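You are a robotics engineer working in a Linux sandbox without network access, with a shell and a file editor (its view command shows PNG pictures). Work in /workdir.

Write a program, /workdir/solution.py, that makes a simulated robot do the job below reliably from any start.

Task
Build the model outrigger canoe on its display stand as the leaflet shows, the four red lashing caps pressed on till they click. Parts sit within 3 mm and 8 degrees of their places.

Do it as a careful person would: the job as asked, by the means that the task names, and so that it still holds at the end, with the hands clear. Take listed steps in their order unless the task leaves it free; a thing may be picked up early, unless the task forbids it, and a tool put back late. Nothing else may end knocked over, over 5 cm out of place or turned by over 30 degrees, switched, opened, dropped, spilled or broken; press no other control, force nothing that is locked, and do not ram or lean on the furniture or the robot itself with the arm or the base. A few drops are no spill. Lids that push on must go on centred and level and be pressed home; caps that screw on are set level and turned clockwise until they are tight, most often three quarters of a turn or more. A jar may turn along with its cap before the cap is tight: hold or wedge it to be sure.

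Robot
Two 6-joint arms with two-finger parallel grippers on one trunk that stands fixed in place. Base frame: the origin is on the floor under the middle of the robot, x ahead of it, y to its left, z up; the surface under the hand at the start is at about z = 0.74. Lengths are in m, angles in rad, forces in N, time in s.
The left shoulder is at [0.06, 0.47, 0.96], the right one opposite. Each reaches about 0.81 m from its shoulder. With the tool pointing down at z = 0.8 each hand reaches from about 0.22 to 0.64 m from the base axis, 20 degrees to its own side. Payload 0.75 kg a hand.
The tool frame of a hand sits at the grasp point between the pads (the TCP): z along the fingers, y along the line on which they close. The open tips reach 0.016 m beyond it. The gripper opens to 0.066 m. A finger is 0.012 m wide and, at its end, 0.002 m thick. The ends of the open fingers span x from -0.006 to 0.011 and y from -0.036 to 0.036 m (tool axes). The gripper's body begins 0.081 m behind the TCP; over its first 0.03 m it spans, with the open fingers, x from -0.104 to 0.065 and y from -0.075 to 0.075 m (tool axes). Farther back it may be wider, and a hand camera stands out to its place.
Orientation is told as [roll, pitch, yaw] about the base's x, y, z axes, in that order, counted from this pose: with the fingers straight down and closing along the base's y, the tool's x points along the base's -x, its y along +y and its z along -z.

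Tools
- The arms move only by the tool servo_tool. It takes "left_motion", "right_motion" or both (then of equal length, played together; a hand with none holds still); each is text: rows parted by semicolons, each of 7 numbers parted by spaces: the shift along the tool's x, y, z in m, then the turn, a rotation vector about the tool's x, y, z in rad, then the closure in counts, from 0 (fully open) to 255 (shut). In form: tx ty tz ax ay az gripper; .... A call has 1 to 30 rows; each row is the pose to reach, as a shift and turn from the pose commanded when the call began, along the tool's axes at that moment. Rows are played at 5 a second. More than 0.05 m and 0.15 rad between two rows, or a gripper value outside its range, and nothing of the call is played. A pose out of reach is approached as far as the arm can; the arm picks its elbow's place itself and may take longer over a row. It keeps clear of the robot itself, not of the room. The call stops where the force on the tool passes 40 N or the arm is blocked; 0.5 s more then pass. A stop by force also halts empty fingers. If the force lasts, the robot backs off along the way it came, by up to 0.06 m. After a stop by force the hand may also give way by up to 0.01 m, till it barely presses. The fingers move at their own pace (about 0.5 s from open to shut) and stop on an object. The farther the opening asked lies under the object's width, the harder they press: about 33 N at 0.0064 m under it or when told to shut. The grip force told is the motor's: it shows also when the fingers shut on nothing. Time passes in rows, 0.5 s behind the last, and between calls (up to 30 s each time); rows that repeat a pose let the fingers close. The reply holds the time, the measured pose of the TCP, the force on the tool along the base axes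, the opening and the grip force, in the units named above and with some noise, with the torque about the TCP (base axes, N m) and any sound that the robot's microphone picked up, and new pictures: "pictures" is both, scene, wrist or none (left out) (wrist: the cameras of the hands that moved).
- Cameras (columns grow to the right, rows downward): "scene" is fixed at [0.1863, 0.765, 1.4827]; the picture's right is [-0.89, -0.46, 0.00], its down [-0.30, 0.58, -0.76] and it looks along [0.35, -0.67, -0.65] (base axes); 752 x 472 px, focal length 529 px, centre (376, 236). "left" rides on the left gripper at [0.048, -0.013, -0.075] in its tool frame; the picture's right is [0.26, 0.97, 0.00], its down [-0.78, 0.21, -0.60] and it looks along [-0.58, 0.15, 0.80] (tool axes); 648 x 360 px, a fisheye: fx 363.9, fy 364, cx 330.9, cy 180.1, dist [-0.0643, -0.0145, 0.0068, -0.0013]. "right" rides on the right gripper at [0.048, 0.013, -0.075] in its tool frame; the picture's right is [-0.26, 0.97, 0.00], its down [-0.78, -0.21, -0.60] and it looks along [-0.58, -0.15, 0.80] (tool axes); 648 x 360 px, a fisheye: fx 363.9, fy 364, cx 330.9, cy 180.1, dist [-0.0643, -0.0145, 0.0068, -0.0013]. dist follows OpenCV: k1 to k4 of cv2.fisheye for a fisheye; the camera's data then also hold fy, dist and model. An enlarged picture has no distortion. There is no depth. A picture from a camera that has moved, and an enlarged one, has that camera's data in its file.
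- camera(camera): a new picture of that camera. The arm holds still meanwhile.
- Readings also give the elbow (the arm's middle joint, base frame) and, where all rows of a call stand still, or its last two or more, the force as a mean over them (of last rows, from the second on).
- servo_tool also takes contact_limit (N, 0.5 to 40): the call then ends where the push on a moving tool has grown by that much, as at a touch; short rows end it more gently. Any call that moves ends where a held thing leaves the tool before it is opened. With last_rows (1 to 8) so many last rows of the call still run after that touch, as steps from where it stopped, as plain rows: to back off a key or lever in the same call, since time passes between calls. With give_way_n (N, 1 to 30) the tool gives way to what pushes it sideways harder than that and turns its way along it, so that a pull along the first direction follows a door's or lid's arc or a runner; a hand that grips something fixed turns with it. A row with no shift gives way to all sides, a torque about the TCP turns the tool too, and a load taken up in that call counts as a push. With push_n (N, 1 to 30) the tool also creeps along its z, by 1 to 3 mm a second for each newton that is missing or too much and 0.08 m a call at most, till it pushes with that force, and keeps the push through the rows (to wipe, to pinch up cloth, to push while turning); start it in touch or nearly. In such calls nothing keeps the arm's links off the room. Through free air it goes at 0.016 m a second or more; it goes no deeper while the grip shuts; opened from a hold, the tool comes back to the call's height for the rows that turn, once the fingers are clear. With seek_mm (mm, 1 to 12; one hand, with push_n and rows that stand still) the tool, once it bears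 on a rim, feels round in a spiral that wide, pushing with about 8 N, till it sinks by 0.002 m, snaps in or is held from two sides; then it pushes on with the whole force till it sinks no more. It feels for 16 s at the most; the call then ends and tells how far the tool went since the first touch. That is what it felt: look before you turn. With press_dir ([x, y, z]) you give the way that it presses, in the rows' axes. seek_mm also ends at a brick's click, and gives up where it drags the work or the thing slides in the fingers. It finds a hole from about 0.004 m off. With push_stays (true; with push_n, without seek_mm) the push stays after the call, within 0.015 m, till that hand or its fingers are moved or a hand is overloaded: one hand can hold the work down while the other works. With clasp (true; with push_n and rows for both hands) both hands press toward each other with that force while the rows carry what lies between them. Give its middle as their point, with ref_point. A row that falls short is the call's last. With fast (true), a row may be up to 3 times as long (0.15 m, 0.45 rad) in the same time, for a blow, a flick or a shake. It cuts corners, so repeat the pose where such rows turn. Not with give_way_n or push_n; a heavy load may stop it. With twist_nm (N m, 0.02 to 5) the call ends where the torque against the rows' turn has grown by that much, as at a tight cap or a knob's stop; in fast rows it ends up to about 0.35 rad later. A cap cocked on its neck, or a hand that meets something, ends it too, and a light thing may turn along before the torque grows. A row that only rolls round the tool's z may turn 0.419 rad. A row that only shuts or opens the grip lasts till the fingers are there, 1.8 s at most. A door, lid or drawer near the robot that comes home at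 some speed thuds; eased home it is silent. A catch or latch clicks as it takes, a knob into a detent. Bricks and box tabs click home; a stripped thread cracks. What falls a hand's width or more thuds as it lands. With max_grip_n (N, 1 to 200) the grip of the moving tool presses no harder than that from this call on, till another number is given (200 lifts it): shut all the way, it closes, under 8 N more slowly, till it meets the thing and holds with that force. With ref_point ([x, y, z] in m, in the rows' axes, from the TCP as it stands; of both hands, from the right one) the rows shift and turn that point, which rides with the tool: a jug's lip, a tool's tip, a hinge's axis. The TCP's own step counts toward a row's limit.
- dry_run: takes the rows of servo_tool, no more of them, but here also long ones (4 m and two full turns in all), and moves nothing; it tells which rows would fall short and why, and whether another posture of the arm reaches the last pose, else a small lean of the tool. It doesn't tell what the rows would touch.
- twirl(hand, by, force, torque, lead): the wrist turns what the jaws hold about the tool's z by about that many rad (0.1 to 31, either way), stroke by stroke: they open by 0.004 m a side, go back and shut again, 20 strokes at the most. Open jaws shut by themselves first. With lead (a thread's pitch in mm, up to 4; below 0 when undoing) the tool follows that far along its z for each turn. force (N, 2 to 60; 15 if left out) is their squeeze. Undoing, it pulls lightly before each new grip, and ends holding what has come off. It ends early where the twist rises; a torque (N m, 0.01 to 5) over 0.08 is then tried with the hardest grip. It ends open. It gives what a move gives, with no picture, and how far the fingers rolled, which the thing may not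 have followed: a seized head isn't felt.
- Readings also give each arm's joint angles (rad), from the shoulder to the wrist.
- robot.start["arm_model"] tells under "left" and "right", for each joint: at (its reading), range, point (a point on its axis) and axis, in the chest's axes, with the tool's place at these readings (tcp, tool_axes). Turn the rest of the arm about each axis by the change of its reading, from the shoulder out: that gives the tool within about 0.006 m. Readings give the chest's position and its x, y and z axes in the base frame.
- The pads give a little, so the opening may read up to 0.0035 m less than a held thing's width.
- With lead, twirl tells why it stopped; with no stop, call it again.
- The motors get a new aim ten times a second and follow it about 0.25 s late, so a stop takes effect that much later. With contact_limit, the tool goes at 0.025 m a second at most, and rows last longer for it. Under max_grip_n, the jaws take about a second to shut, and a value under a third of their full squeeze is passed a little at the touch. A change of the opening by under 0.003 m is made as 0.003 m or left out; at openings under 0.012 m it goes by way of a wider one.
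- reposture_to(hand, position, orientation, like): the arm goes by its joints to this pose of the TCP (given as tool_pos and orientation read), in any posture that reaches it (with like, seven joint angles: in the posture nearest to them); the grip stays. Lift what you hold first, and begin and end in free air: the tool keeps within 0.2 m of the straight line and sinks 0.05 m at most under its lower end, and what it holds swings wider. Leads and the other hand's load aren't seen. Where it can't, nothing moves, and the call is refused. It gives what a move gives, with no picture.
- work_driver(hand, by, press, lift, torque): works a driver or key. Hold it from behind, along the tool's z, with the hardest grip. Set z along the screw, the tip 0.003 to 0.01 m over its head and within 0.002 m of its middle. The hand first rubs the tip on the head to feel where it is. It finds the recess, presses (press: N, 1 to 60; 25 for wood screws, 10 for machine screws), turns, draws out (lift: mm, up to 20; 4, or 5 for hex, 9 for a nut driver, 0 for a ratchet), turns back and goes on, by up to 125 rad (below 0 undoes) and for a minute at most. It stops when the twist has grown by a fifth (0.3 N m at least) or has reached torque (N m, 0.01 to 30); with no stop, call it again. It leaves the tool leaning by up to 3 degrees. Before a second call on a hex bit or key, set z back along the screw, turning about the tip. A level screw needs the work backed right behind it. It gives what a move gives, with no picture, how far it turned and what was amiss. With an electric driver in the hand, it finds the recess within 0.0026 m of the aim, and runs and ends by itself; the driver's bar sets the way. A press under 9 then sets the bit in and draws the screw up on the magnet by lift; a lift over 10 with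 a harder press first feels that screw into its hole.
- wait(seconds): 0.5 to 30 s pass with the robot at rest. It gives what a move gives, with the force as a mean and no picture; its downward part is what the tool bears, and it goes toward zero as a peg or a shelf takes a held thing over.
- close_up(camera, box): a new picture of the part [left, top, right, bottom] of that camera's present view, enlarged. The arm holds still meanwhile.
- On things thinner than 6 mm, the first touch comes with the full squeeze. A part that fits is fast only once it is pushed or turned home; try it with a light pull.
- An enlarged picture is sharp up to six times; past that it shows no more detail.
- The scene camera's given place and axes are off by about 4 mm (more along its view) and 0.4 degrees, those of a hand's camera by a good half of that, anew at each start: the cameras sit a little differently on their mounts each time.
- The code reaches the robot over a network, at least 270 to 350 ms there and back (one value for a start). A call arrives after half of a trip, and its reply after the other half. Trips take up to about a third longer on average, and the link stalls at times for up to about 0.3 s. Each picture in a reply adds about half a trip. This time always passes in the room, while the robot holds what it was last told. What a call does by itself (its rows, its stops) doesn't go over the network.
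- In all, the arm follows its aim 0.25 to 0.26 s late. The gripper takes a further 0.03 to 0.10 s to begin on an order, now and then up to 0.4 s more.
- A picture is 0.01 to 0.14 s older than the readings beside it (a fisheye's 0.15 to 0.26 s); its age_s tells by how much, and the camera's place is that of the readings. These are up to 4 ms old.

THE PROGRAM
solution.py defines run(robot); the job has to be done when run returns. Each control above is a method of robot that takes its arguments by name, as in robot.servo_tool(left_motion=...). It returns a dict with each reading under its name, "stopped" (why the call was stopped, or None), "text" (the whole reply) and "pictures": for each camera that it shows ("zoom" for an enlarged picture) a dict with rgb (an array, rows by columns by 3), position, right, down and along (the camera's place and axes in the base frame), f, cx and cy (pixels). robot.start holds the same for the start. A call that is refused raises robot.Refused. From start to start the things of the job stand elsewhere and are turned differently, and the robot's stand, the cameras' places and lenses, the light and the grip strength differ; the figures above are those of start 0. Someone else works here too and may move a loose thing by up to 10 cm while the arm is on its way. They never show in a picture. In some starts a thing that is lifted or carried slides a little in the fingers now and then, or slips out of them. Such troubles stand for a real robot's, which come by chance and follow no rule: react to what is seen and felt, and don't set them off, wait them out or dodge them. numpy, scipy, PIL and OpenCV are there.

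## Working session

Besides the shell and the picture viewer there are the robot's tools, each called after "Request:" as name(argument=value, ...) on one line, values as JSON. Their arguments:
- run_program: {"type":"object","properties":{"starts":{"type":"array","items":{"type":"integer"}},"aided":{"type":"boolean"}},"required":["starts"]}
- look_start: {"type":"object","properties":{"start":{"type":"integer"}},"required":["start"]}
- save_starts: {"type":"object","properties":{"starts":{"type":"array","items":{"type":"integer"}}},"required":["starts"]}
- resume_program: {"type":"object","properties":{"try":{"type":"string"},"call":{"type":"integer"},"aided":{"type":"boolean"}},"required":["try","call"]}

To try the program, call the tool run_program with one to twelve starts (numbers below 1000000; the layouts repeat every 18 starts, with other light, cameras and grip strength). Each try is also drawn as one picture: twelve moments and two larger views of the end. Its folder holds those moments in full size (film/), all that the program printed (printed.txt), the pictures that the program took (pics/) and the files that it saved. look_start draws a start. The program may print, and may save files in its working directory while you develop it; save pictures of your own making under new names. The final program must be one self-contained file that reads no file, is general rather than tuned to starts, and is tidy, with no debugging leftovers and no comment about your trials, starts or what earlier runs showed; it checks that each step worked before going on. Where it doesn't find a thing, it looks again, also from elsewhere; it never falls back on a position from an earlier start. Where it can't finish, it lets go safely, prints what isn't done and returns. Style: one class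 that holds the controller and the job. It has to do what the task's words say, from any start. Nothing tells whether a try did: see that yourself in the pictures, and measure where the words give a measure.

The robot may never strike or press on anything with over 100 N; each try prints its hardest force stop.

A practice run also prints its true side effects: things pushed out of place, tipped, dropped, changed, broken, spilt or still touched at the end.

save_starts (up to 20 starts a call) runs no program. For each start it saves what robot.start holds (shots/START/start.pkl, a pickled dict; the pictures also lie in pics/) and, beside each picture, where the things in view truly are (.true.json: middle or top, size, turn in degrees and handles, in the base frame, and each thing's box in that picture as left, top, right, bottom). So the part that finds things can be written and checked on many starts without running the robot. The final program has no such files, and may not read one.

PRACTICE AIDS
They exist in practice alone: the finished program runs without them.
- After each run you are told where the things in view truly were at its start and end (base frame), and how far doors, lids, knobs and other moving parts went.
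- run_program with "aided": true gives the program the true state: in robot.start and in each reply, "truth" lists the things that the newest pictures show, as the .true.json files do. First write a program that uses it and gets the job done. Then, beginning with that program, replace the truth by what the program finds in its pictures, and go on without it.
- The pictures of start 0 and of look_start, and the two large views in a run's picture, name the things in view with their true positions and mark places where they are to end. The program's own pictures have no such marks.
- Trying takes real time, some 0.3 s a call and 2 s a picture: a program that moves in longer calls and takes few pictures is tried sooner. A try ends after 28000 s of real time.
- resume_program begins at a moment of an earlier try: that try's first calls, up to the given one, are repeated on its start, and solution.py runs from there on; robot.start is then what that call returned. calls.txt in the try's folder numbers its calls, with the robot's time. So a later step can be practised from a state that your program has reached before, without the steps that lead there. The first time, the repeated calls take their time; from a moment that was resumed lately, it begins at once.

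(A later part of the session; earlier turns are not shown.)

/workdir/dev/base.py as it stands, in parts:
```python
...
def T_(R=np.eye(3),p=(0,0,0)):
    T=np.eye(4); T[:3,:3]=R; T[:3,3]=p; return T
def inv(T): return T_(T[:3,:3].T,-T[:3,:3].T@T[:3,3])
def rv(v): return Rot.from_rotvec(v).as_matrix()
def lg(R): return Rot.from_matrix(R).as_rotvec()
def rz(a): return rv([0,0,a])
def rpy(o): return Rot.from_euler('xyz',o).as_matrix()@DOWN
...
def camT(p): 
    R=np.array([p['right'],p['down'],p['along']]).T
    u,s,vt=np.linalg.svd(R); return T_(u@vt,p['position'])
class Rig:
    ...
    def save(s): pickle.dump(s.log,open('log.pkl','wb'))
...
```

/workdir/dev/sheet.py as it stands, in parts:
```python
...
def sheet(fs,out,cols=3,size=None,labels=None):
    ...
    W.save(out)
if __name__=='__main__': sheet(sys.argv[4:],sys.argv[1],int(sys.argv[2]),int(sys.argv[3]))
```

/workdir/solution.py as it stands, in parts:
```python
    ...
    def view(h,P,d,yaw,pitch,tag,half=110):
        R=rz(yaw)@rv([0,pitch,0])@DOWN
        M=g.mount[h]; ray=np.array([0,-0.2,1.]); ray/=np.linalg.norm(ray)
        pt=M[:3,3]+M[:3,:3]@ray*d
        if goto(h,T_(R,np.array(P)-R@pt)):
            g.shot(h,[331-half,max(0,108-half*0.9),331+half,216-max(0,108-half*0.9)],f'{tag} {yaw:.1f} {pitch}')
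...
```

View /workdir/v/a.png

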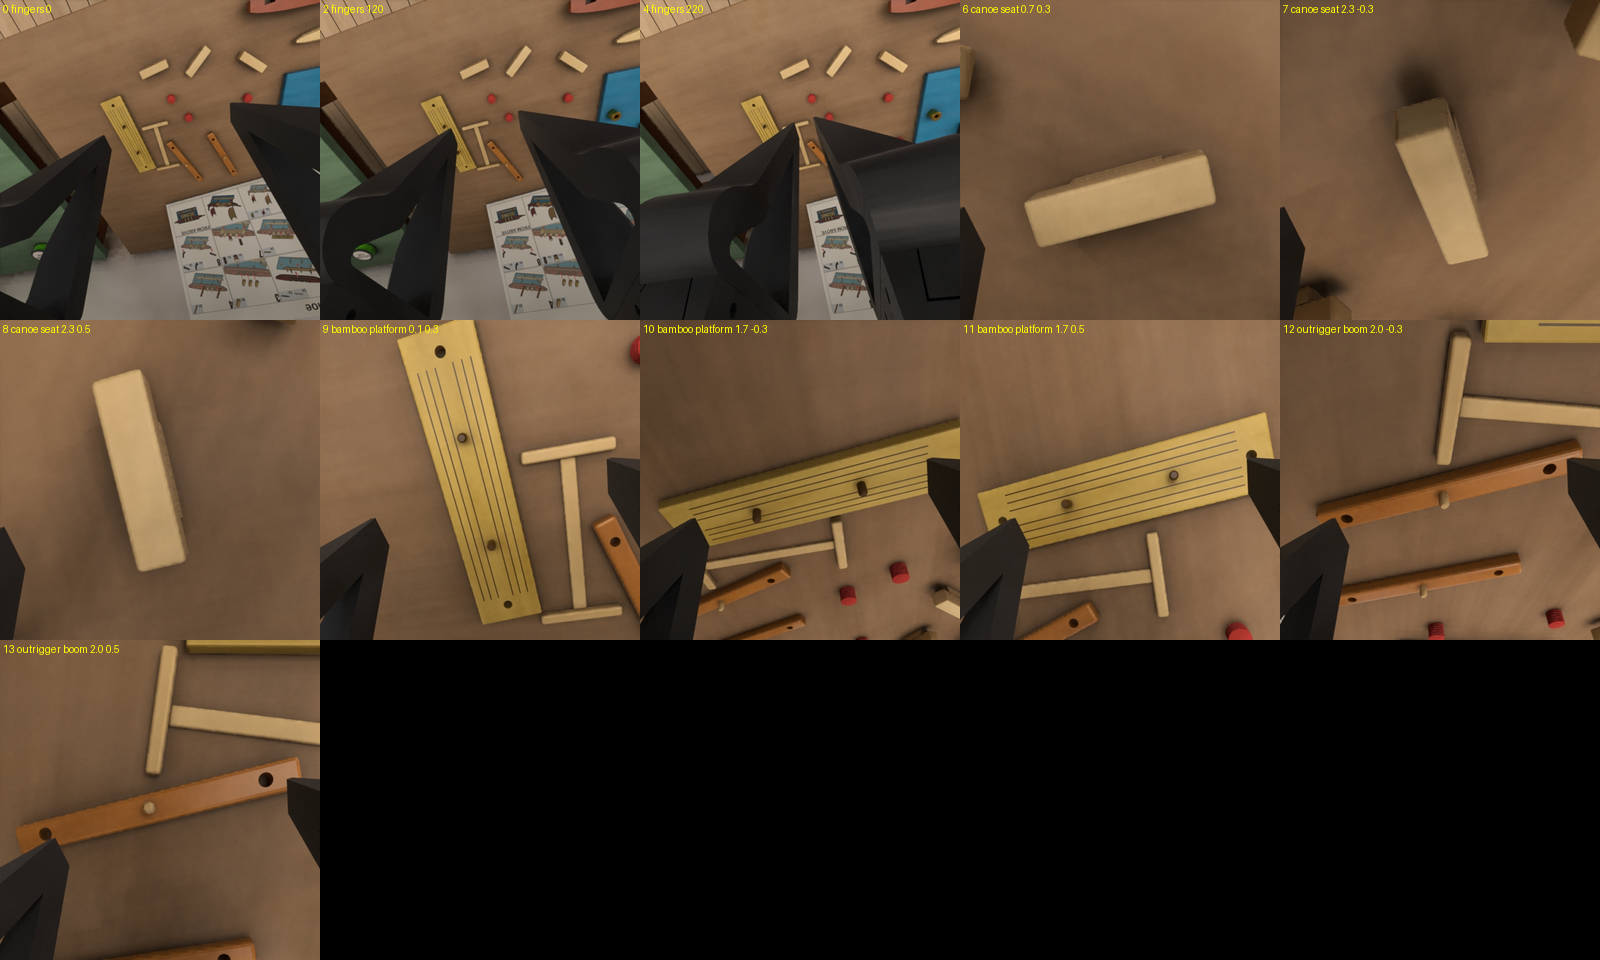

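View /workdir/v/b.png

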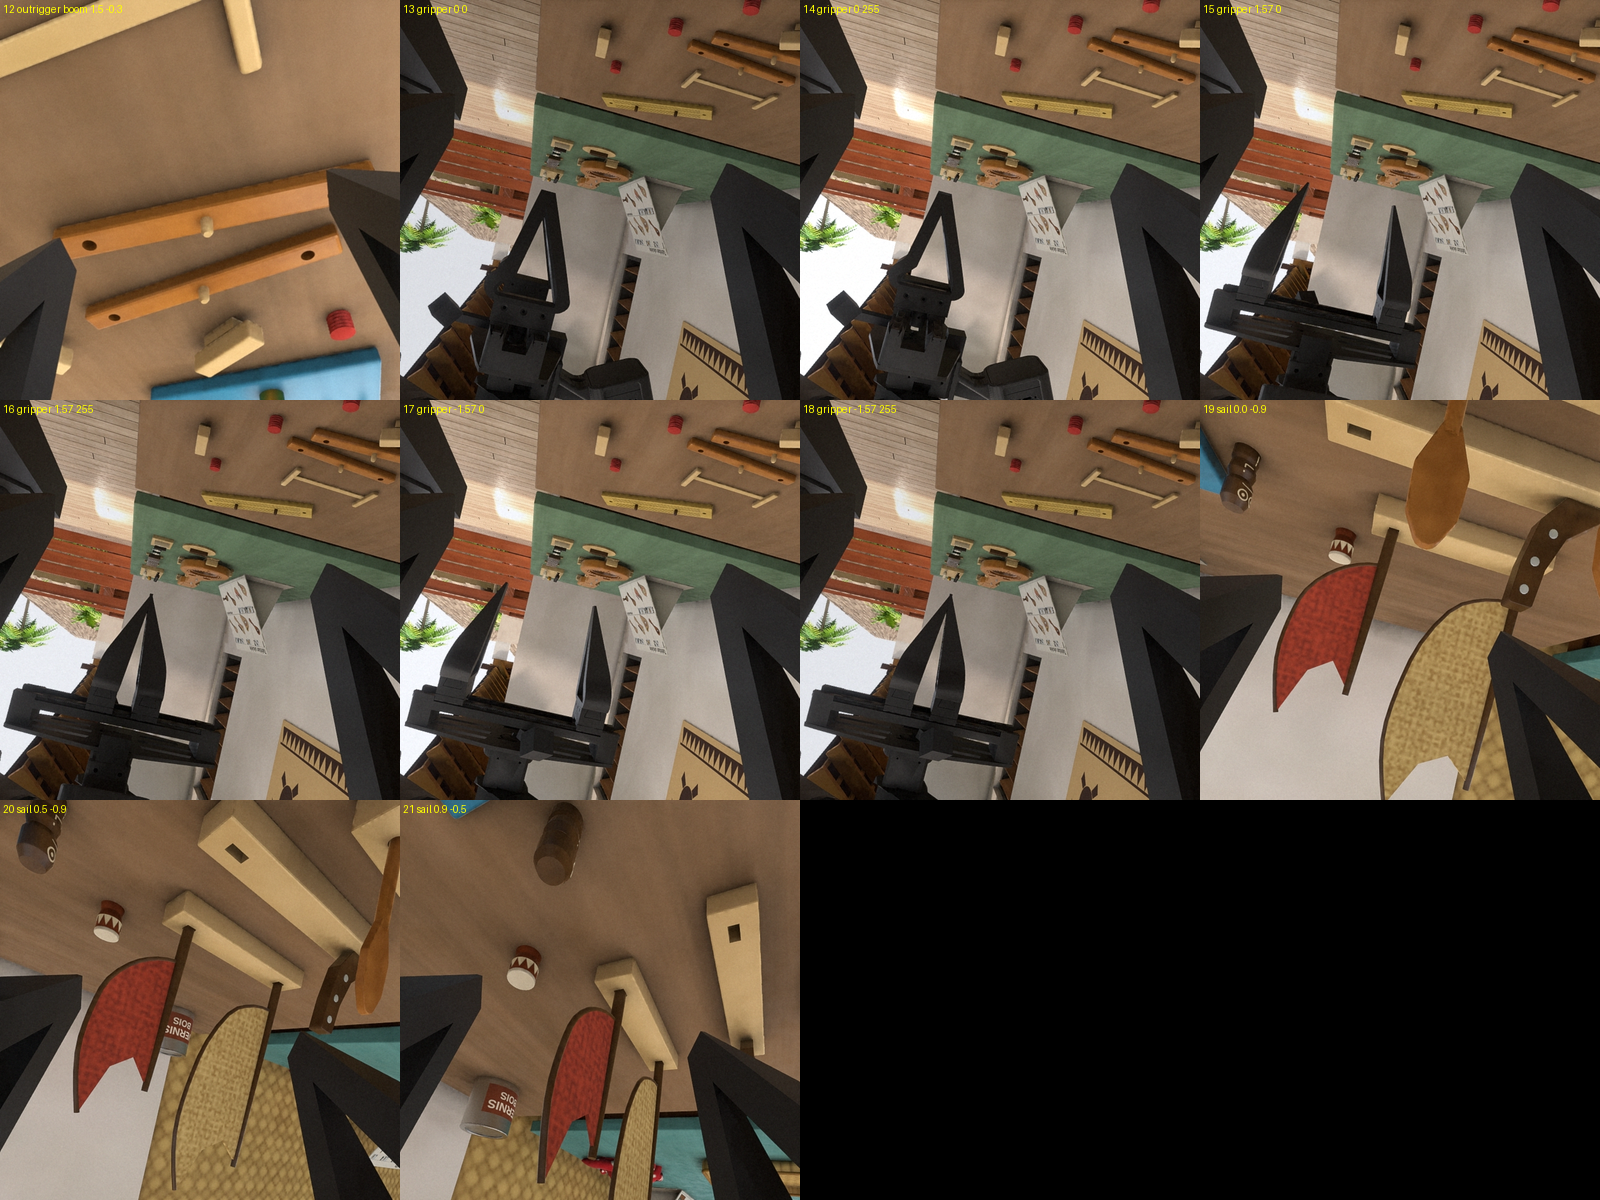

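```bash
cd /workdir/dev; cat > vis.py <<'EOF'
import numpy as np, cv2
from types import SimpleNamespace as NS
from scipy.spatial import ConvexHull
from base import T_,inv,rv,lg,rz,camT
MM=1e-3; PLANES=26; BINS=12
def unit(v): return v/np.maximum(np.linalg.norm(v,axis=-1,keepdims=True),1e-12)
# ---------------------------------------------------------------- shapes (given in mm)
def loft(rings,convex=True,tone=None):
    V=np.array(rings,float)*MM; W=np.roll(V,-1,1)
    side=np.cross(W[1:]-V[:-1],V[1:]-W[:-1]); caps=np.cross(V,W).sum(1)
    N=unit(np.concatenate([np.broadcast_to(-caps[0],V[:1].shape),side,np.broadcast_to(caps[-1],V[:1].shape)]))
    if (caps[0]+caps[-1])@(V[-1].mean(0)-V[0].mean(0))<0: N=-N
    round_=np.stack([V,W,N[:-1],N[1:]],2).reshape(-1,4,3)
    along=np.stack([V[:-1],V[1:],N[1:-1],np.roll(N[1:-1],1,1)],2).reshape(-1,4,3)
    lumps=[V.reshape(-1,3)] if convex else [V[i:i+2].reshape(-1,3) for i in range(len(V)-1)]
    return NS(edges=np.concatenate([round_,along]),lumps=lumps,tone=tone)
def rect(x0,x1,y0,y1,z): return [(x0,y0,z),(x1,y0,z),(x1,y1,z),(x0,y1,z)]
def circle(x,y,z,r,n=24):
    a=np.arange(n)*2*np.pi/n; return np.c_[x+r*np.cos(a),y+r*np.sin(a),np.full(n,z)]
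def box(x0,x1,y0,y1,z0,z1,tone=None): return loft([rect(x0,x1,y0,y1,z0),rect(x0,x1,y0,y1,z1)],tone=tone)
def lathe(x,y,profile,tone=None): return loft([circle(x,y,z,r) for r,z in profile],convex=len(profile)<3,tone=tone)
def slab(outline,y0,y1,tone=None): return loft([[(x,y,z) for x,z in outline] for y in(y0,y1)],tone=tone)
def mark(points,normal=(0,0,1),closed=True):
    P=np.array(points,float)*MM; Q=np.roll(P,-1,0); n=np.broadcast_to(np.array(normal,float),P.shape)
    E=np.stack([P,Q,n,0*n],1)
    return NS(edges=E if closed else E[:-1],lumps=[],tone=None)
FAST=[False]
def shape(*pieces,cuts=()):
    s=NS(edges=np.concatenate([p.edges for p in pieces]),cuts=np.array(cuts,float).reshape(-1,3,2)*MM)
    if FAST[0]: return s
    s.sharp=(s.edges[:,2]*s.edges[:,3]).sum(1)<0.8
    lumps=[(l,p.tone) for p in pieces for l in p.lumps]
    s.planes=np.tile([0,0,0,-1.],(len(lumps),PLANES,1)); s.tones=[t for _,t in lumps]; s.lumps=[l for l,_ in lumps]
    for i,(l,_) in enumerate(lumps):
        H=ConvexHull(l); area=np.linalg.norm(np.cross(*(l[H.simplices[:,k]]-l[H.simplices[:,0]] for k in(1,2))),axis=1)
        _,first,group=np.unique(H.equations[:,:3].round(2)+0.,axis=0,return_index=True,return_inverse=True)
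        eq=H.equations[first[np.argsort(-np.bincount(group.ravel(),area))[:PLANES]]]; s.planes[i,:len(eq)]=eq
    s.centres=np.array([(l.min(0)+l.max(0))/2 for l,_ in lumps])
    s.radii=np.array([np.linalg.norm(l-c,axis=1).max() for (l,_),c in zip(lumps,s.centres)])
    s.points=np.concatenate(s.lumps); s.centre=(s.points.min(0)+s.points.max(0))/2; s.radius=np.linalg.norm(s.points-s.centre,axis=1).max()
    return s
def app(T,P): return P@T[:3,:3].T+T[:3,3]
def hidden(s,T,P,grow=-0.0002):
    """Which camera-frame points P the shape s at T (camera frame) hides."""
    I=inv(T); eye=I[:3,3]; D=app(I,P)-eye; L=np.linalg.norm(D,axis=1); D=D/L[:,None]
    C=s.centres-eye; t=D@C.T; r=s.radii+max(grow,0)
    i,k=np.nonzero(((C*C).sum(1)-t*t<r*r)&(t-r<L[:,None])&(t+r>0))
    out=np.zeros(len(P),bool)
    if len(i):
        pl=s.planes[k]; a=np.einsum('npk,nk->np',pl[...,:3],D[i]); b=pl[...,:3]@eye+pl[...,3]-grow
        with np.errstate(divide='ignore',invalid='ignore'): x=-b/a
        lo=np.where(a<0,x,0).max(1); hi=np.where(a>0,x,np.inf).min(1)
        out[i[(lo<np.minimum(hi,L[i]-0.0003))&~((a==0)&(b>0)).any(1)]]=True
    return out
def project(view,P):
    z=np.maximum(P[...,2:],1e-3); return P[...,:2]/z*view.f+view.c
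def outline(view,s,T,others=(),count=300,gap=4.0):
    """Points on the edges of shape s (at T, camera frame) that the view should show."""
    E=s.edges; eye=inv(T)[:3,3]; to=unit(eye-(E[:,0]+E[:,1])/2)
    f1=(E[:,2]*to).sum(1); f2=(E[:,3]*to).sum(1)
    idx=np.nonzero(((f1>0)!=(f2>0))&(E[:,3].any(1)|(f1>0.15))|((f1>0.05)&(f2>0.05)&s.sharp))[0]
    A,B=app(T,E[idx,0]),app(T,E[idx,1])
    L=np.linalg.norm(np.cross(B-A,unit(A+B)),axis=1)*view.f/np.maximum((A[:,2]+B[:,2])/2,0.04)
    cum=np.r_[0,np.cumsum(L)]; at=np.arange(gap/2,cum[-1],gap); k=np.searchsorted(cum,at)-1
    e=idx[k]; t=(at-cum[k])/L[k]; X=E[e,0]+t[:,None]*(E[e,1]-E[e,0]); P=app(T,X); u=project(view,P)
    ok=(P[:,2]>0.03)&(u>4).all(1)&(u<view.size-5).all(1)
    for c in s.cuts: ok&=~((X>c[:,0])&(X<c[:,1])).all(1)
    keep=np.nonzero(ok)[0]; keep=keep[::max(1,len(keep)//(2*count))]
    for o,To,*g in((s,T),*others):
        if len(keep): keep=keep[~hidden(o,To,P[keep],*g)]
    if len(keep)>count: keep=keep[np.linspace(0,len(keep)-1,count).astype(int)]
    e,t,X,P,u=e[keep],t[keep],X[keep],P[keep],u[keep]
    d=unit(project(view,P+1e-4*unit(E[e,1]-E[e,0])@T[:3,:3].T)-u)
    return NS(e=e,t=t,X=X,P=P,u=u,n=np.c_[-d[:,1],d[:,0]])
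def motion(view,P):
    """Pixel motion of camera-frame points per twist (shift, turn) of the camera frame they ride in."""
    x,y,z=P.T; o=np.zeros_like(z); g=view.f/z
    D=np.stack([np.c_[g,o,-g*x/z],np.c_[o,g,-g*y/z]],1)
    return np.concatenate([D,np.cross(P[:,None],D)],2)
def twist(d): return T_(rv(d[3:]),d[:3])
def untwist(T): return np.r_[T[:3,3],lg(T[:3,:3])]
def adjoint(T):
    R=T[:3,:3]; A=np.zeros((6,6)); A[:3,:3]=A[3:,3:]=R; A[:3,3:]=np.cross(T[:3,3],R.T).T; return A
# ---------------------------------------------------------------- pictures
MIX=np.array([[.35,.45,.2],[1.5,-1.5,0],[.55,.55,-1.1]],np.float32)
def make_view(p):
    rgb=np.asarray(p['rgb']); v=NS(rgb=rgb,f=p['f'],c=np.array([p['cx'],p['cy']])-0.5,size=np.array(rgb.shape[1::-1]),T=camT(p))
    F=np.log(cv2.GaussianBlur(rgb.astype(np.float32),(0,0),0.8)+14)@MIX.T
    F[...,1:]=cv2.GaussianBlur(F[...,1:],(0,0),0.8); v.F=F; v.near=None
    return v
def nearness(v):
    """Per edge direction, each pixel's distance to the nearest edge of that direction."""
    if v.near is None:
        F=cv2.GaussianBlur(v.F,(0,0),0.9); gx,gy=(cv2.Sobel(F,cv2.CV_32F,*o,scale=1/8) for o in((1,0),(0,1)))
        a,b,c=(gx*gx).sum(2),(gx*gy).sum(2),(gy*gy).sum(2); ang=0.5*np.arctan2(2*b,a-c); m=np.sqrt((a+c+np.hypot(a-c,2*b))/2)
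        th=max(0.013,3.2*np.median(m[::4,::4])); k=8000
        e=cv2.Canny(*(np.clip(m*f(ang)*k,-32000,32000).astype(np.int16) for f in(np.cos,np.sin)),th*k,1.7*th*k,L2gradient=True)>0
        b=ang*BINS/np.pi; v.edge=e
        v.near=np.stack([np.minimum(cv2.distanceTransform((~(e&(np.abs((b-i+BINS/2)%BINS-BINS/2)<1.1))).astype(np.uint8),cv2.DIST_L2,3),250) for i in range(BINS)])
    return v.near
def closeness(v,u,n,tol):
    b=np.round(np.arctan2(n[...,1],n[...,0])*BINS/np.pi).astype(int)%BINS; x=np.round(u).astype(int)
    ok=(x>=0).all(-1)&(x<v.size).all(-1); x=np.clip(x,0,v.size-1)
    return np.where(ok,np.maximum(0,1-(nearness(v)[b,x[...,1],x[...,0]]/tol)**2),0.15)
def hunt(v,u,n,J,S,budget=6000,beam=24,keep=3):
    """Coarse-to-fine search for the change d ~ N(0, S) that lays the points u + J d on edges."""
    if len(u)>160: k=np.linspace(0,len(u)-1,160).astype(int); u,n,J=u[k],n[k],J[k]
    w,U=np.linalg.eigh(S); B=U*np.sqrt(np.maximum(w,0)); Jn=np.einsum('ni,nij->nj',n,J)@B
    w,U=np.linalg.eigh(Jn.T@Jn/len(u)); top=np.argsort(-w)[:8]; B=B@U[:,top]; px=np.sqrt(np.maximum(w[top],1e-9)); JB=(J@B).astype(np.float32)
    tol=2.0
    while np.prod(2*np.floor(3*px/tol+0.3)+1)>budget: tol*=1.1
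    Z=np.stack(np.meshgrid(*[np.arange(-m,m+1)*tol/p for p in px for m in[np.floor(3*p/tol+0.3)]]),-1).reshape(-1,len(px))
    Z=Z[(Z*Z).sum(1)<14]; rng=np.random.default_rng(0)
    while True:
        sc=closeness(v,u+(JB@Z.T.astype(np.float32)).transpose(2,0,1),n,1.5*tol+1).mean(1)-0.004*(Z*Z).sum(1)
        order=np.argsort(-sc)[:400]; best=[]
        for i in order:
            if not best or np.linalg.norm((Z[best]-Z[i])*px,axis=1).min()>0.8*tol:
                best.append(i)
                if len(best)==beam: break
        if tol<1.6: break
        Z=Z[best]; Z=np.concatenate([Z,(Z[:,None]+rng.normal(size=(len(Z),60,len(px)))*np.minimum(0.45*tol/px,0.6)).reshape(-1,len(px))]); tol*=0.65
    out=[]
    for i in best:
        if not out or np.linalg.norm((Z[out]-Z[i])*px,axis=1).min()>4: out.append(i)
    return [(sc[i],B@Z[i]) for i in out[:keep]]
def crossings(v,u,n,reach):
    """Offsets along n and strengths of the edges that cross each point's normal."""
    s=np.arange(-reach-2,reach+3,dtype=np.float32); t=np.c_[n[:,1],-n[:,0]]
    def line(a):
        q=(u+a*t)[:,None]+s[:,None]*n[:,None]
        return cv2.remap(v.F,q.astype(np.float32),None,cv2.INTER_LINEAR,borderMode=cv2.BORDER_REPLICATE)
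    L=[line(a) for a in(-3,-1.5,0,1.5,3)]; F=sum(L)/5
    g=np.linalg.norm(F[:,2:]-F[:,:-2],axis=2)/2; side=np.linalg.norm(L[3]-L[1],axis=2)[:,2:-2]/3
    a,b,c=g[:,:-2],g[:,1:-1],g[:,2:]; peak=(b>=a)&(b>c)
    off=s[2:-2]+np.where(peak,0.5*(a-c)/np.minimum(a-2*b+c,-1e-9),0)
    return off,np.where(peak,np.clip((b-0.008)/0.05,0,1)*np.clip(1.6-2*side/(b+1e-6),0,1),0)
def match(off,strength,shift,sigma):
    p=strength*np.exp(-0.5*((off-shift[:,None])/sigma)**2); k=p.argmax(1); i=np.arange(len(k))
    return off[i,k],p[i,k]/(p.sum(1)+0.15)
def draw(v,pts,scale=1):
    im=np.ascontiguousarray(cv2.resize(v.rgb,None,fx=scale,fy=scale))
    for u,col in pts:
        for p in (u+0.5)*scale-0.5: cv2.circle(im,tuple(int(round(x*8)) for x in p),6,col,-1,cv2.LINE_AA,3)
    return im
EOF
cat > models.py <<'EOF'
from vis import *
P=dict(
 st_h=12,st_hx=55,st_hy=52,st_fx=55,st_fy=-62,st_sx=128,st_sy=-5,st_sr=9,st_sh=28,st_hole=4,st_t=4,
 st_hw=28,st_hi=22,st_ht=24.5,st_hb=22,st_hz=36,st_fw=16,st_fi=10,st_ft=12.5,st_fb=22,st_fz=36,
 hu_z=40,hu_px=85,hu_m1=-135,hu_m2=135,hu_mw=4.5,hu_e1=-183,hu_e2=183,hu_ex=7,hu_ey=4,hu_cx=70,hu_cy=12,hu_n=45,hu_nw=7.5,hu_nz=34,hu_pr=3,
 hu_w0=23.5,hu_w1=23,hu_w2=21.5,hu_w3=18,hu_w4=13,hu_w5=6,
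 fl_z=18,fl_pz=40,fl_pr=6,fl_px=85,fl_w=7,
 bo_h=10,bo_hy=60,bo_hr=3.6,bo_pr=2.7,bo_w=7.5,bo_l=75,
 se_z=11,se_y=11.5,se_w=7,se_l=26,se_bw=7,
 pl_h=10,pl_hx=85,pl_hr=3.4,pl_p1=-35,pl_p2=35,pl_pr=2.7,pl_l=98,pl_w=23,
 ca_r=7.5,ca_h=13)
def stand(p):
    g=NS(**p); parts=[box(-150,150,-87.5,87.5,0,g.st_h)]
    for s in(-1,1):
        for x,y,w,i,t,b,z in((g.st_hx,g.st_hy,g.st_hw,g.st_hi,g.st_ht,g.st_hb,g.st_hz),(g.st_fx,g.st_fy,g.st_fw,g.st_fi,g.st_ft,g.st_fb,g.st_fz)):
            x0,x1=s*x-g.st_t,s*x+g.st_t
            parts.append(box(x0,x1,y-w,y+w,g.st_h,b))
            for k in(-1,1): parts.append(loft([rect(x0,x1,y+k*i,y+k*w,b),rect(x0,x1,y+k*t,y+k*w,z)]))
        parts+=[lathe(s*g.st_sx,g.st_sy,[(g.st_sr,g.st_h),(g.st_sr,g.st_sh)]),mark(circle(s*g.st_sx,g.st_sy,g.st_sh,g.st_hole))]
    return shape(*parts)
EOF
cat > t2.py <<'EOF'
from models import *; from sheet import sheet; import json,glob,time
from PIL import Image
def load(f):
    p=json.load(open(f.replace('.png','.json'))); p['rgb']=np.array(Image.open(f).convert('RGB')); return make_view(p)
def fitcam(v,bodies,S,Tc=None,coarse=True):
    Tc=v.T.copy() if Tc is None else Tc
    def pts():
        I=inv(Tc); B=[(s,I@T) for s,T in bodies]
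        o=[outline(v,s,T,B[:i]+B[i+1:]) for i,(s,T) in enumerate(B)]
        return np.concatenate([x.u for x in o]),np.concatenate([x.n for x in o]),np.concatenate([x.P for x in o])
    if coarse:
        for k in(1,0.1):
            u,n,P=pts(); r=hunt(v,u,n,motion(v,P),S*k); Tc=Tc@inv(twist(r[0][1]))
    for reach,sig in((10,5),(6,3),(4,1.5)):
        u,n,P=pts(); J=np.einsum('ni,nij->nj',n,motion(v,P)); off,st=crossings(v,u,n,reach); d=np.zeros(6)
        for it in range(4):
            r,w=match(off,st,J@d,sig); d=np.linalg.solve((J.T*w)@J+np.linalg.inv(S),(J.T*w)@r)
        Tc=Tc@inv(twist(d))
    return Tc,pts()[0],w.mean()
if __name__=='__main__':
    np.set_printoptions(precision=4,suppress=True,linewidth=170)
    fs=sorted(glob.glob('../runs/006_start6/pics/*zoom.png'))[:3]; ims=[]
    for f in fs:
        v=load(f); t=time.time()
        B=[(shape(box(-150,150,-87.5,87.5,0,12)),T_(rz(np.radians(-89)),[.491,.002,.74]))]
        Tc,u,w=fitcam(v,B,np.diag(np.r_[[.006]*3,[.05]*3]**2)); print(time.time()-t,w,untwist(inv(v.T)@Tc))
        ims.append(draw(v,[(outline(v,stand(P),inv(Tc)@B[0][1],count=900).u,(255,255,0))]))
    ims.append(np.dstack([v.edge*255]*3).astype(np.uint8))
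    sheet(ims,'../v/a.png',2)
EOF
python3 t2.py
```

```text
0.19983530044555664 0.7449589610506642 [-0.0121  0.0035  0.0049  0.0615 -0.0669  0.0623]
0.17008328437805176 0.6262116626279988 [-0.0061 -0.0017 -0.0046  0.0436 -0.0389  0.122 ]
0.1629655361175537 0.6208279865857762 [-0.0088  0.0098 -0.0074  0.0808  0.0103  0.0905]
```

View /workdir/v/a.png

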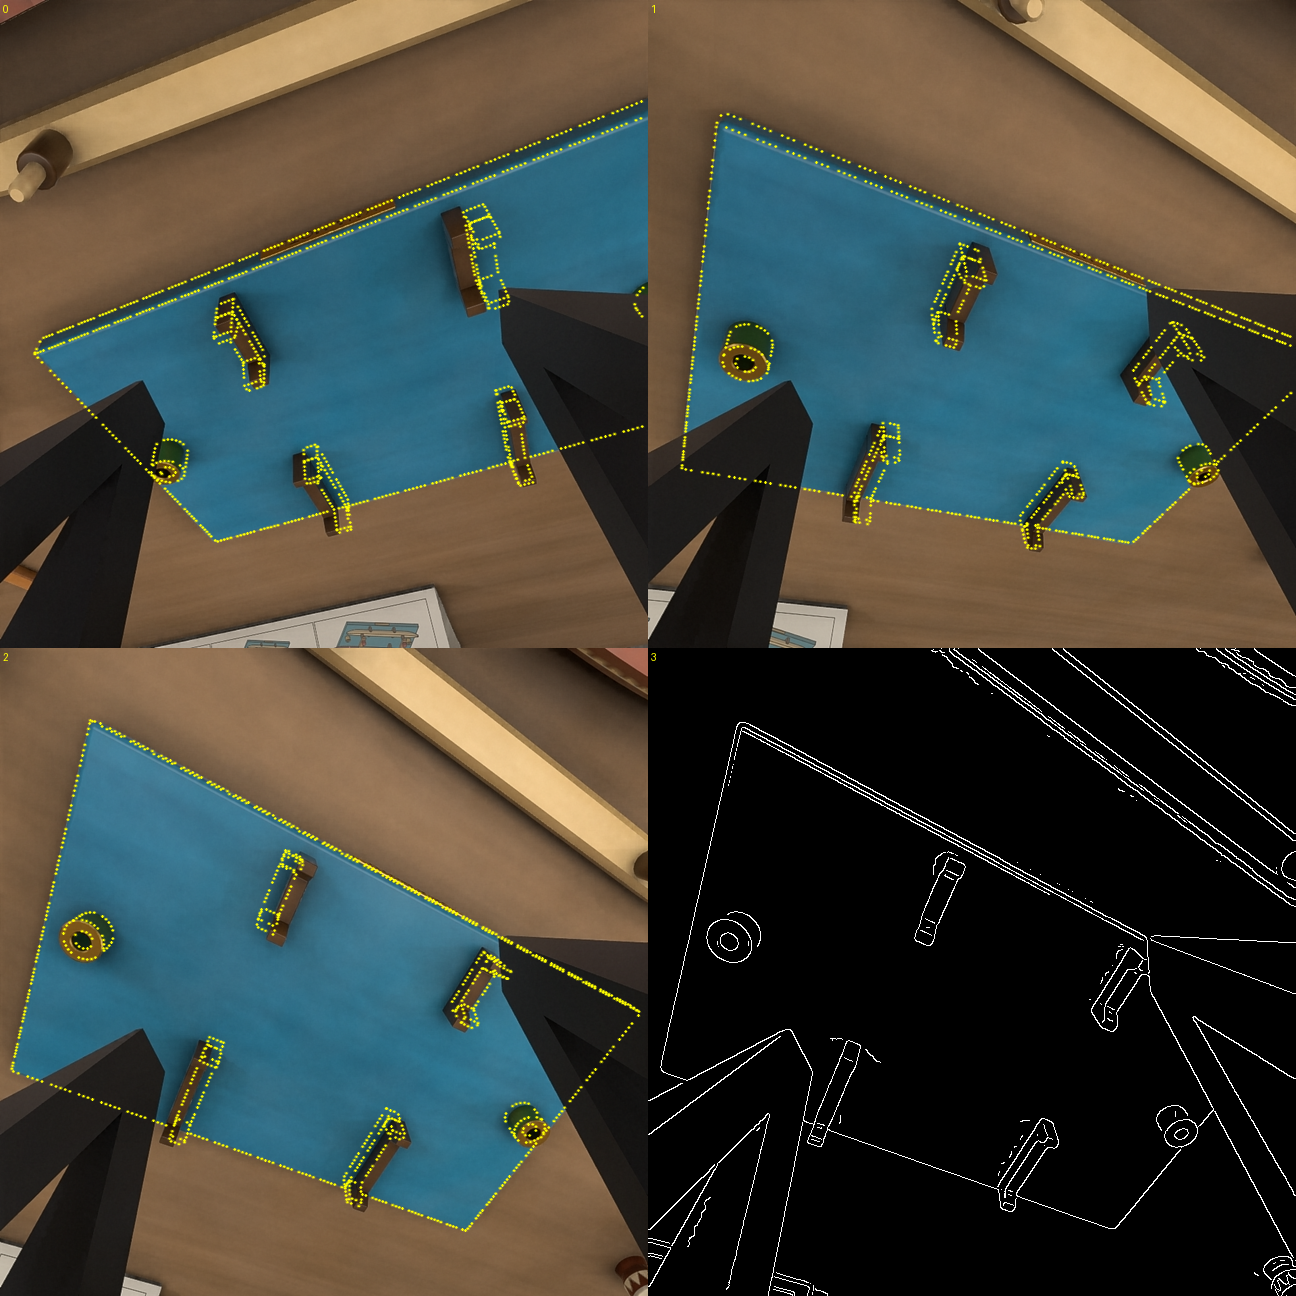

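```bash
cd /workdir/dev; cat > tools.py <<'EOF'
from vis import *; from sheet import sheet; import json,glob,time,pickle
from PIL import Image
from t2 import load,fitcam
np.set_printoptions(precision=4,suppress=True,linewidth=170)
def rectify(v,Tcp,xr,yr,h,plane='xy',s=5,grid=10):
    a,b=np.meshgrid(np.arange(xr[0],xr[1],1/s),np.arange(yr[1],yr[0],-1/s)); c=np.full_like(a,h)
    X=np.stack({'xy':(a,b,c),'xz':(a,c,b),'yz':(c,a,b)}[plane],-1)*MM
    u=project(v,app(Tcp,X)).astype(np.float32); im=cv2.remap(v.rgb,u,None,cv2.INTER_CUBIC)
    im=(255*(im/255.)**0.7).astype(np.uint8); g=im.copy()
    for x in range(int(np.ceil(xr[0]/grid))*grid,int(xr[1]),grid):
        px=int(round((x-xr[0])*s)); cv2.line(g,(px,0),(px,g.shape[0]),(255,255,255),1); cv2.putText(im,str(x),(px-8,g.shape[0]-3),0,0.35,(255,255,0)); cv2.putText(g,str(x),(px-8,g.shape[0]-3),0,0.35,(255,255,0))
    for y in range(int(np.ceil(yr[0]/grid))*grid,int(yr[1]),grid):
        py=int(round((yr[1]-y)*s)); cv2.line(g,(0,py),(g.shape[1],py),(255,255,255),1); cv2.putText(im,str(y),(0,py+4),0,0.35,(255,255,0)); cv2.putText(g,str(y),(0,py+4),0,0.35,(255,255,0))
    return cv2.addWeighted(im,0.7,g,0.3,0)
def stack(ims,out):
    w=max(i.shape[1] for i in ims); Image.fromarray(np.vstack([np.pad(i,((0,3),(0,w-i.shape[1]),(0,0))) for i in ims])).save(out)
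def side(ims):
    h=max(i.shape[0] for i in ims); return np.hstack([np.pad(i,((0,h-i.shape[0]),(0,3),(0,0))) for i in ims])
def pose(x,y,yaw,z=.74): return T_(rz(np.radians(yaw)),[x,y,z])
EOF
cat > t3.py <<'EOF'
from tools import *
fs=sorted(glob.glob('../runs/006_start6/pics/*zoom.png')); ims=[]
Ts=pose(.491,.002,-89)
for f in fs[1:3]:
    v=load(f); B=[(shape(box(-150,150,-87.5,87.5,0,12)),Ts)]
    Tc,u,w=fitcam(v,B,np.diag(np.r_[[.006]*3,[.05]*3]**2))
    ims.append(rectify(v,inv(Tc)@Ts,(-160,160),(-95,95),22,s=4))
stack(ims,'../v/a.png')
EOF
python3 t3.py
```

```text
(no output)
```

View /workdir/v/a.png

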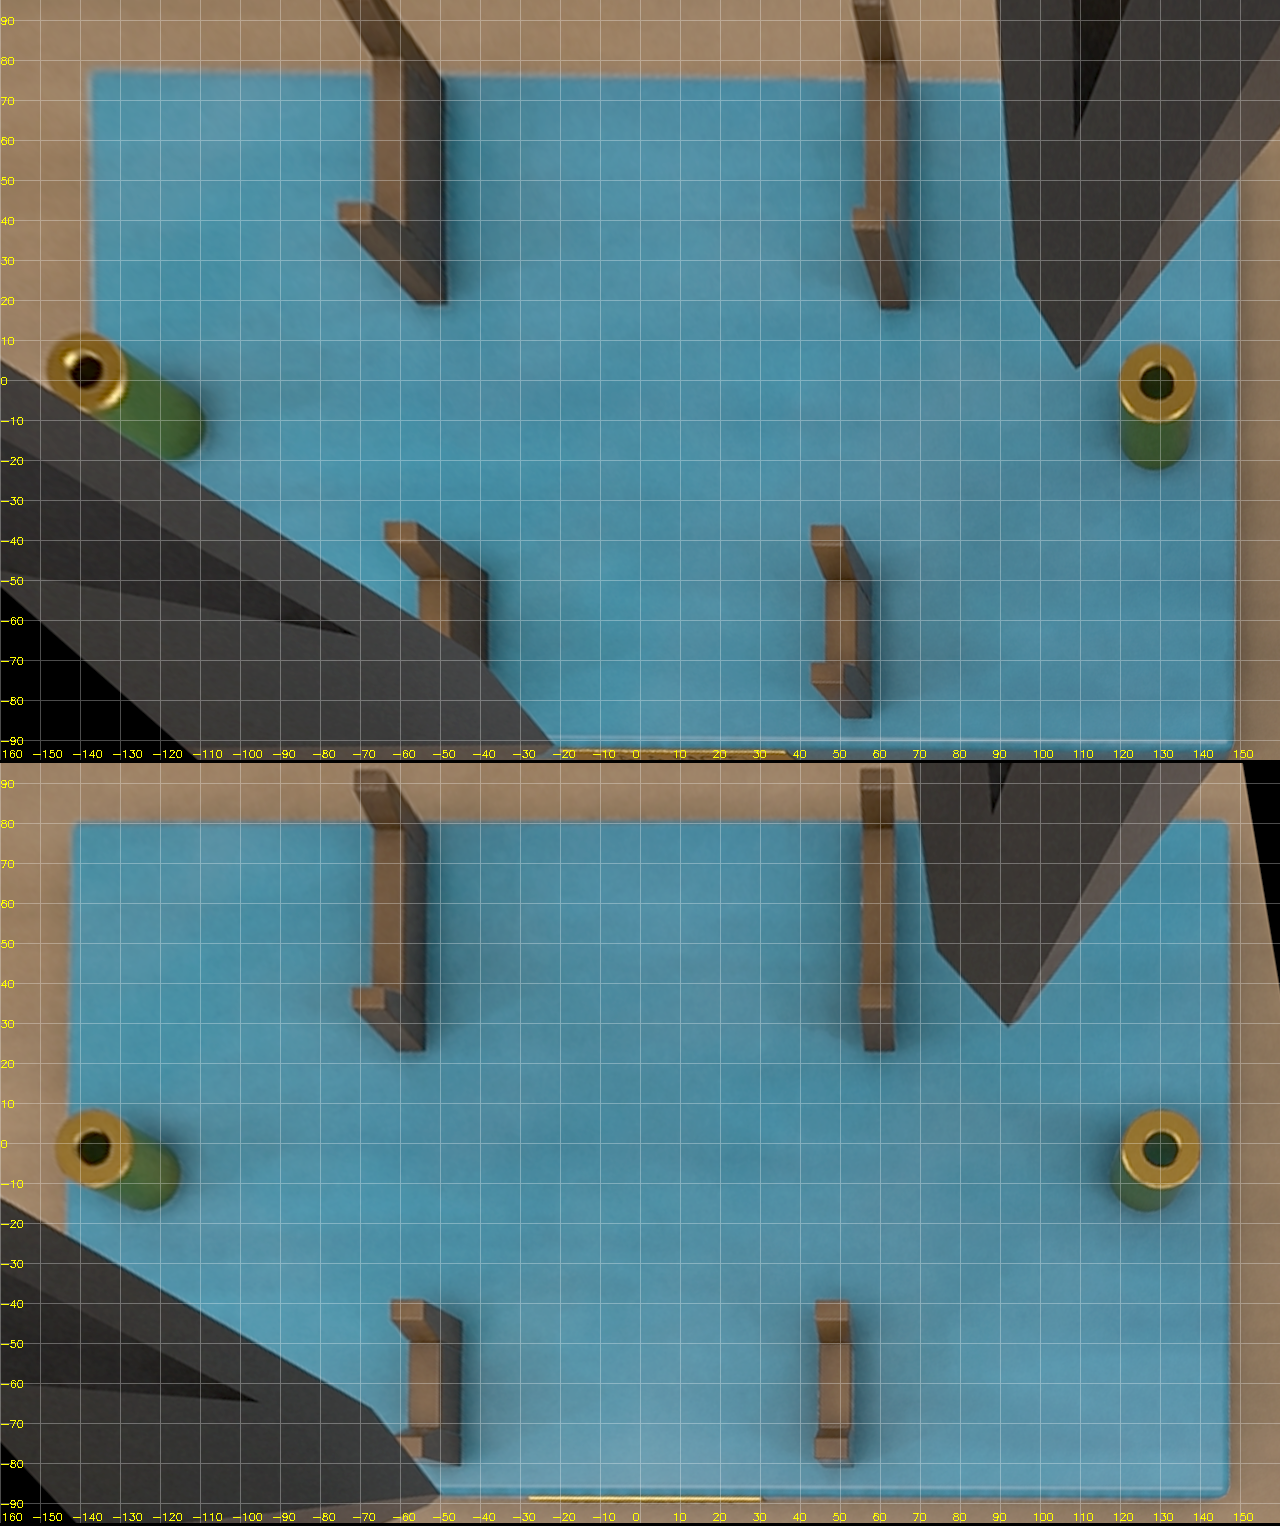

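```bash
cd /workdir/dev; cat > t4.py <<'EOF'
from tools import *
L=pickle.load(open('../runs/007_start2/log.pkl','rb'))
def gridded(rgb,g=0.55,step=50):
    im=np.ascontiguousarray((255*(rgb/255.)**g).astype(np.uint8))
    for x in range(0,im.shape[1],step):
        for y in range(0,im.shape[0],step): cv2.drawMarker(im,(x,y),(0,255,0),0,5)
        cv2.putText(im,str(x),(x,10),0,0.35,(255,255,0)); cv2.putText(im,str(x),(0,x+4),0,0.35,(255,255,0))
    return im
if __name__=='__main__':
    sheet([gridded(L[i]['pic']['rgb']) for i in(0,3,13,15)],'../v/a.png',2,labels=['']*4)
    for i in(0,3,13,15): print({k:v for k,v in L[i]['pic'].items() if k!='rgb'})
EOF
python3 t4.py
```

```text
{'position': array([ 0.3067, -0.3349,  1.1277]), 'right': array([ 0.2546,  0.9669, -0.0115]), 'down': array([ 0.7917, -0.2016,  0.5767]), 'along': array([ 0.5553, -0.1559, -0.8169]), 'f': 377.6, 'cx': 325.8, 'cy': 324.0, 'age_s': 0.186}
{'position': array([ 0.3061, -0.3358,  1.1279]), 'right': array([ 0.2545,  0.967 , -0.016 ]), 'down': array([ 0.7906, -0.1985,  0.5792]), 'along': array([ 0.5569, -0.16  , -0.815 ]), 'f': 377.6, 'cx': 325.8, 'cy': 324.0, 'age_s': 0.17}
{'position': array([0.3444, 0.2215, 1.002 ]), 'right': array([ 0.9648,  0.1519, -0.2149]), 'down': array([0.2136, 0.0254, 0.9766]), 'along': array([ 0.1539, -0.9881, -0.0079]), 'f': 665.0, 'cx': 326.1, 'cy': 372.8, 'age_s': 0.19}
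{'position': array([0.3458, 0.2206, 1.0027]), 'right': array([ 0.9653,  0.1505, -0.2137]), 'down': array([0.2119, 0.028 , 0.9769]), 'along': array([ 0.153 , -0.9882, -0.0049]), 'f': 665.0, 'cx': 326.1, 'cy': 372.8, 'age_s': 0.173}
```

View /workdir/v/a.png

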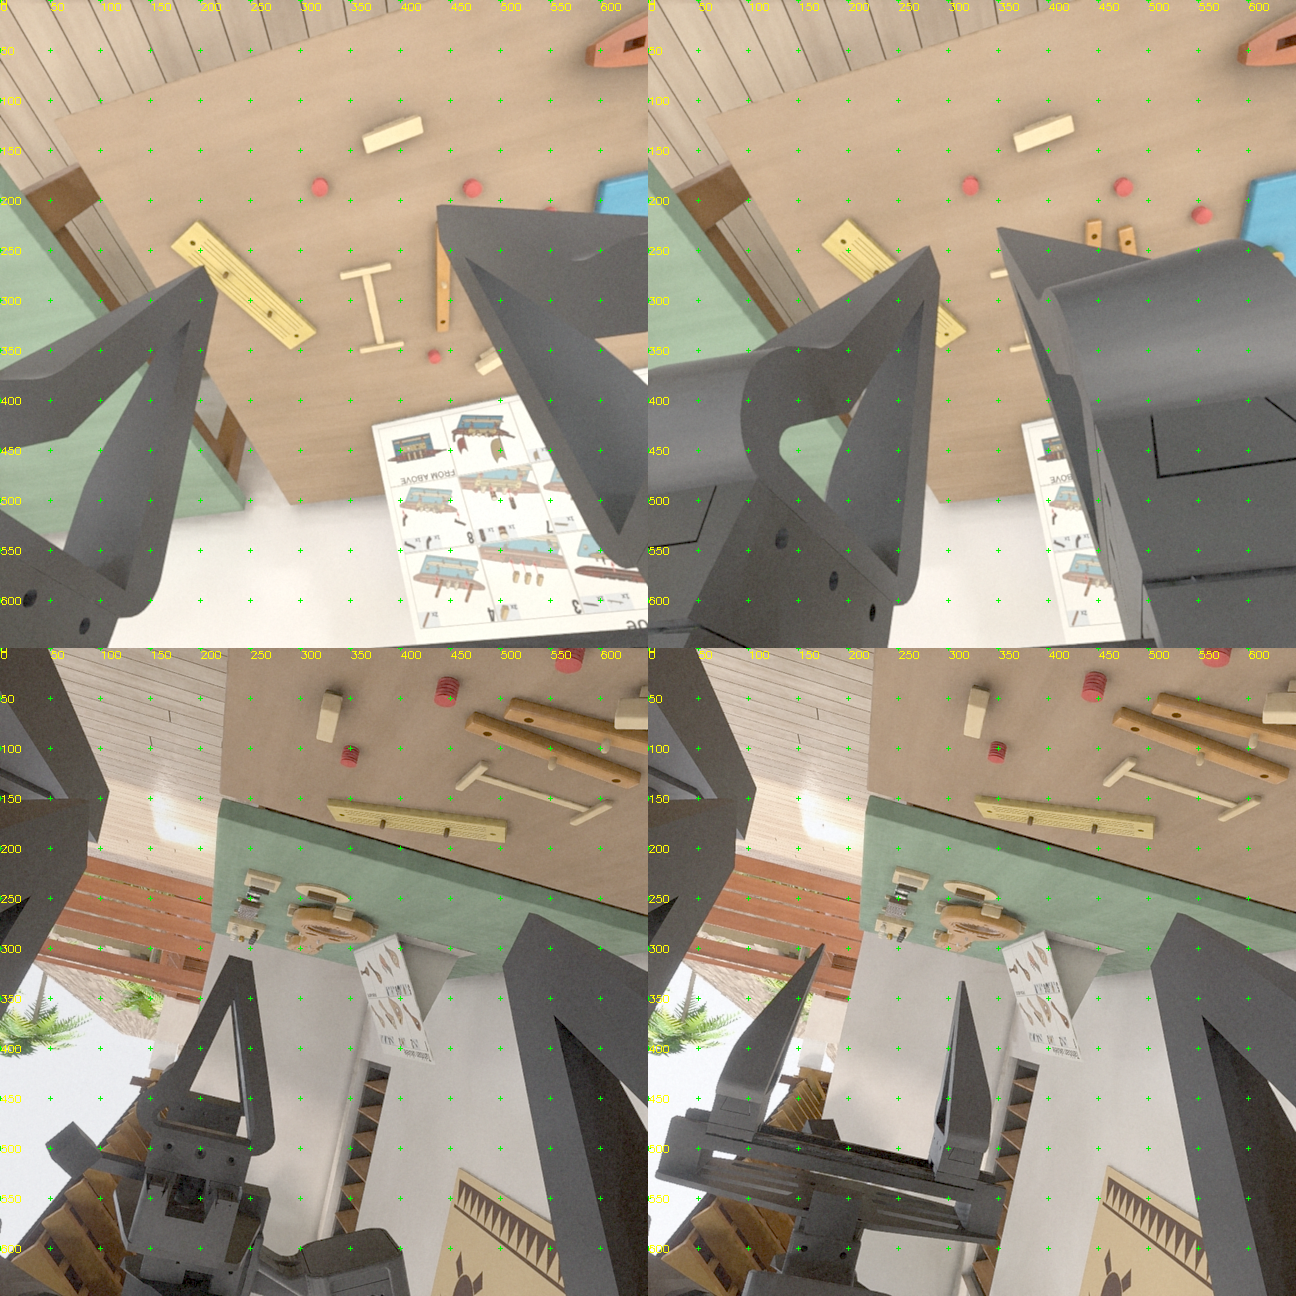

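```bash
cd /workdir/dev; cat > t5.py <<'EOF'
from tools import *
from base import *
L=pickle.load(open('../runs/007_start2/log.pkl','rb'))
r=L[0]['read']; M=inv(T_(rpy(r['right_orientation']),r['right_tool_pos']))@camT(L[0]['pic']); print(M)
v=make_view(L[0]['pic'])
def ray(u): return M[:3,:3]@np.r_[(np.array(u)-v.c)/v.f,1]
def tri(u0,u1,s):
    o0=M[:3,3]-[0,s*0.033,0]; o1=M[:3,3]-[0,s*0.0095,0]; a,b=ray(u0),ray(u1)
    t=np.linalg.lstsq(np.c_[a,-b],o1-o0,rcond=None)[0]; return (o0+a*t[0])*1000,(o1+b*t[1])*1000
for n,u0,u1,s in[('A',(204,266),(281,246),-1),('B',(218,290),(292,275),-1),('apex',(189,320),(278,287),-1),('A2',(438,205),(350,227),1),('inner low',(126,588),(247,574),-1),('screw',(84,625),(224,611),-1),('apex2',(150,351),(219,386),-1)]:
    print(n,*tri(u0,u1,s))
# side views of the right gripper, in its own tool frame
ims=[]
for i,pl,h in((13,'xz',33),(15,'yz',0)):
    l=L[i]; v=make_view(l['pic']); Tt=T_(rpy(l['read']['right_orientation']),l['read']['right_tool_pos'])
    ims.append(rectify(v,inv(v.T)@Tt,(-130,110) if pl=='xz' else (-130,110),(-160,60),h,pl,s=3))
stack([side(ims)],'../v/a.png')
EOF
python3 t5.py
```

```text
[[-0.2568 -0.776  -0.5761  0.0465]
 [ 0.9665 -0.2062 -0.153   0.0125]
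 [-0.     -0.596   0.803  -0.0753]
 [ 0.      0.      0.      1.    ]]
A [ 5.6079 -1.6071 22.1825] [ 5.7879 -1.6087 22.2573]
B [-3.4231 -1.5928 23.2033] [-4.0821 -1.6164 22.8577]
apex [ 3.6465  0.4708 -2.4423] [ 6.1681  0.1263 -1.1702]
A2 [ 6.2489 -0.7752 22.2265] [ 6.2727 -0.7752 22.2363]
inner low [-20.9203  -9.8473 -48.854 ] [-20.8951  -9.8475 -48.79  ]
screw [-13.9773  -9.3561 -56.0909] [-13.9608  -9.3563 -56.0391]
apex2 [  4.4096  -5.1051 -12.9369] [ -0.8725 -12.4296 -22.4541]
```

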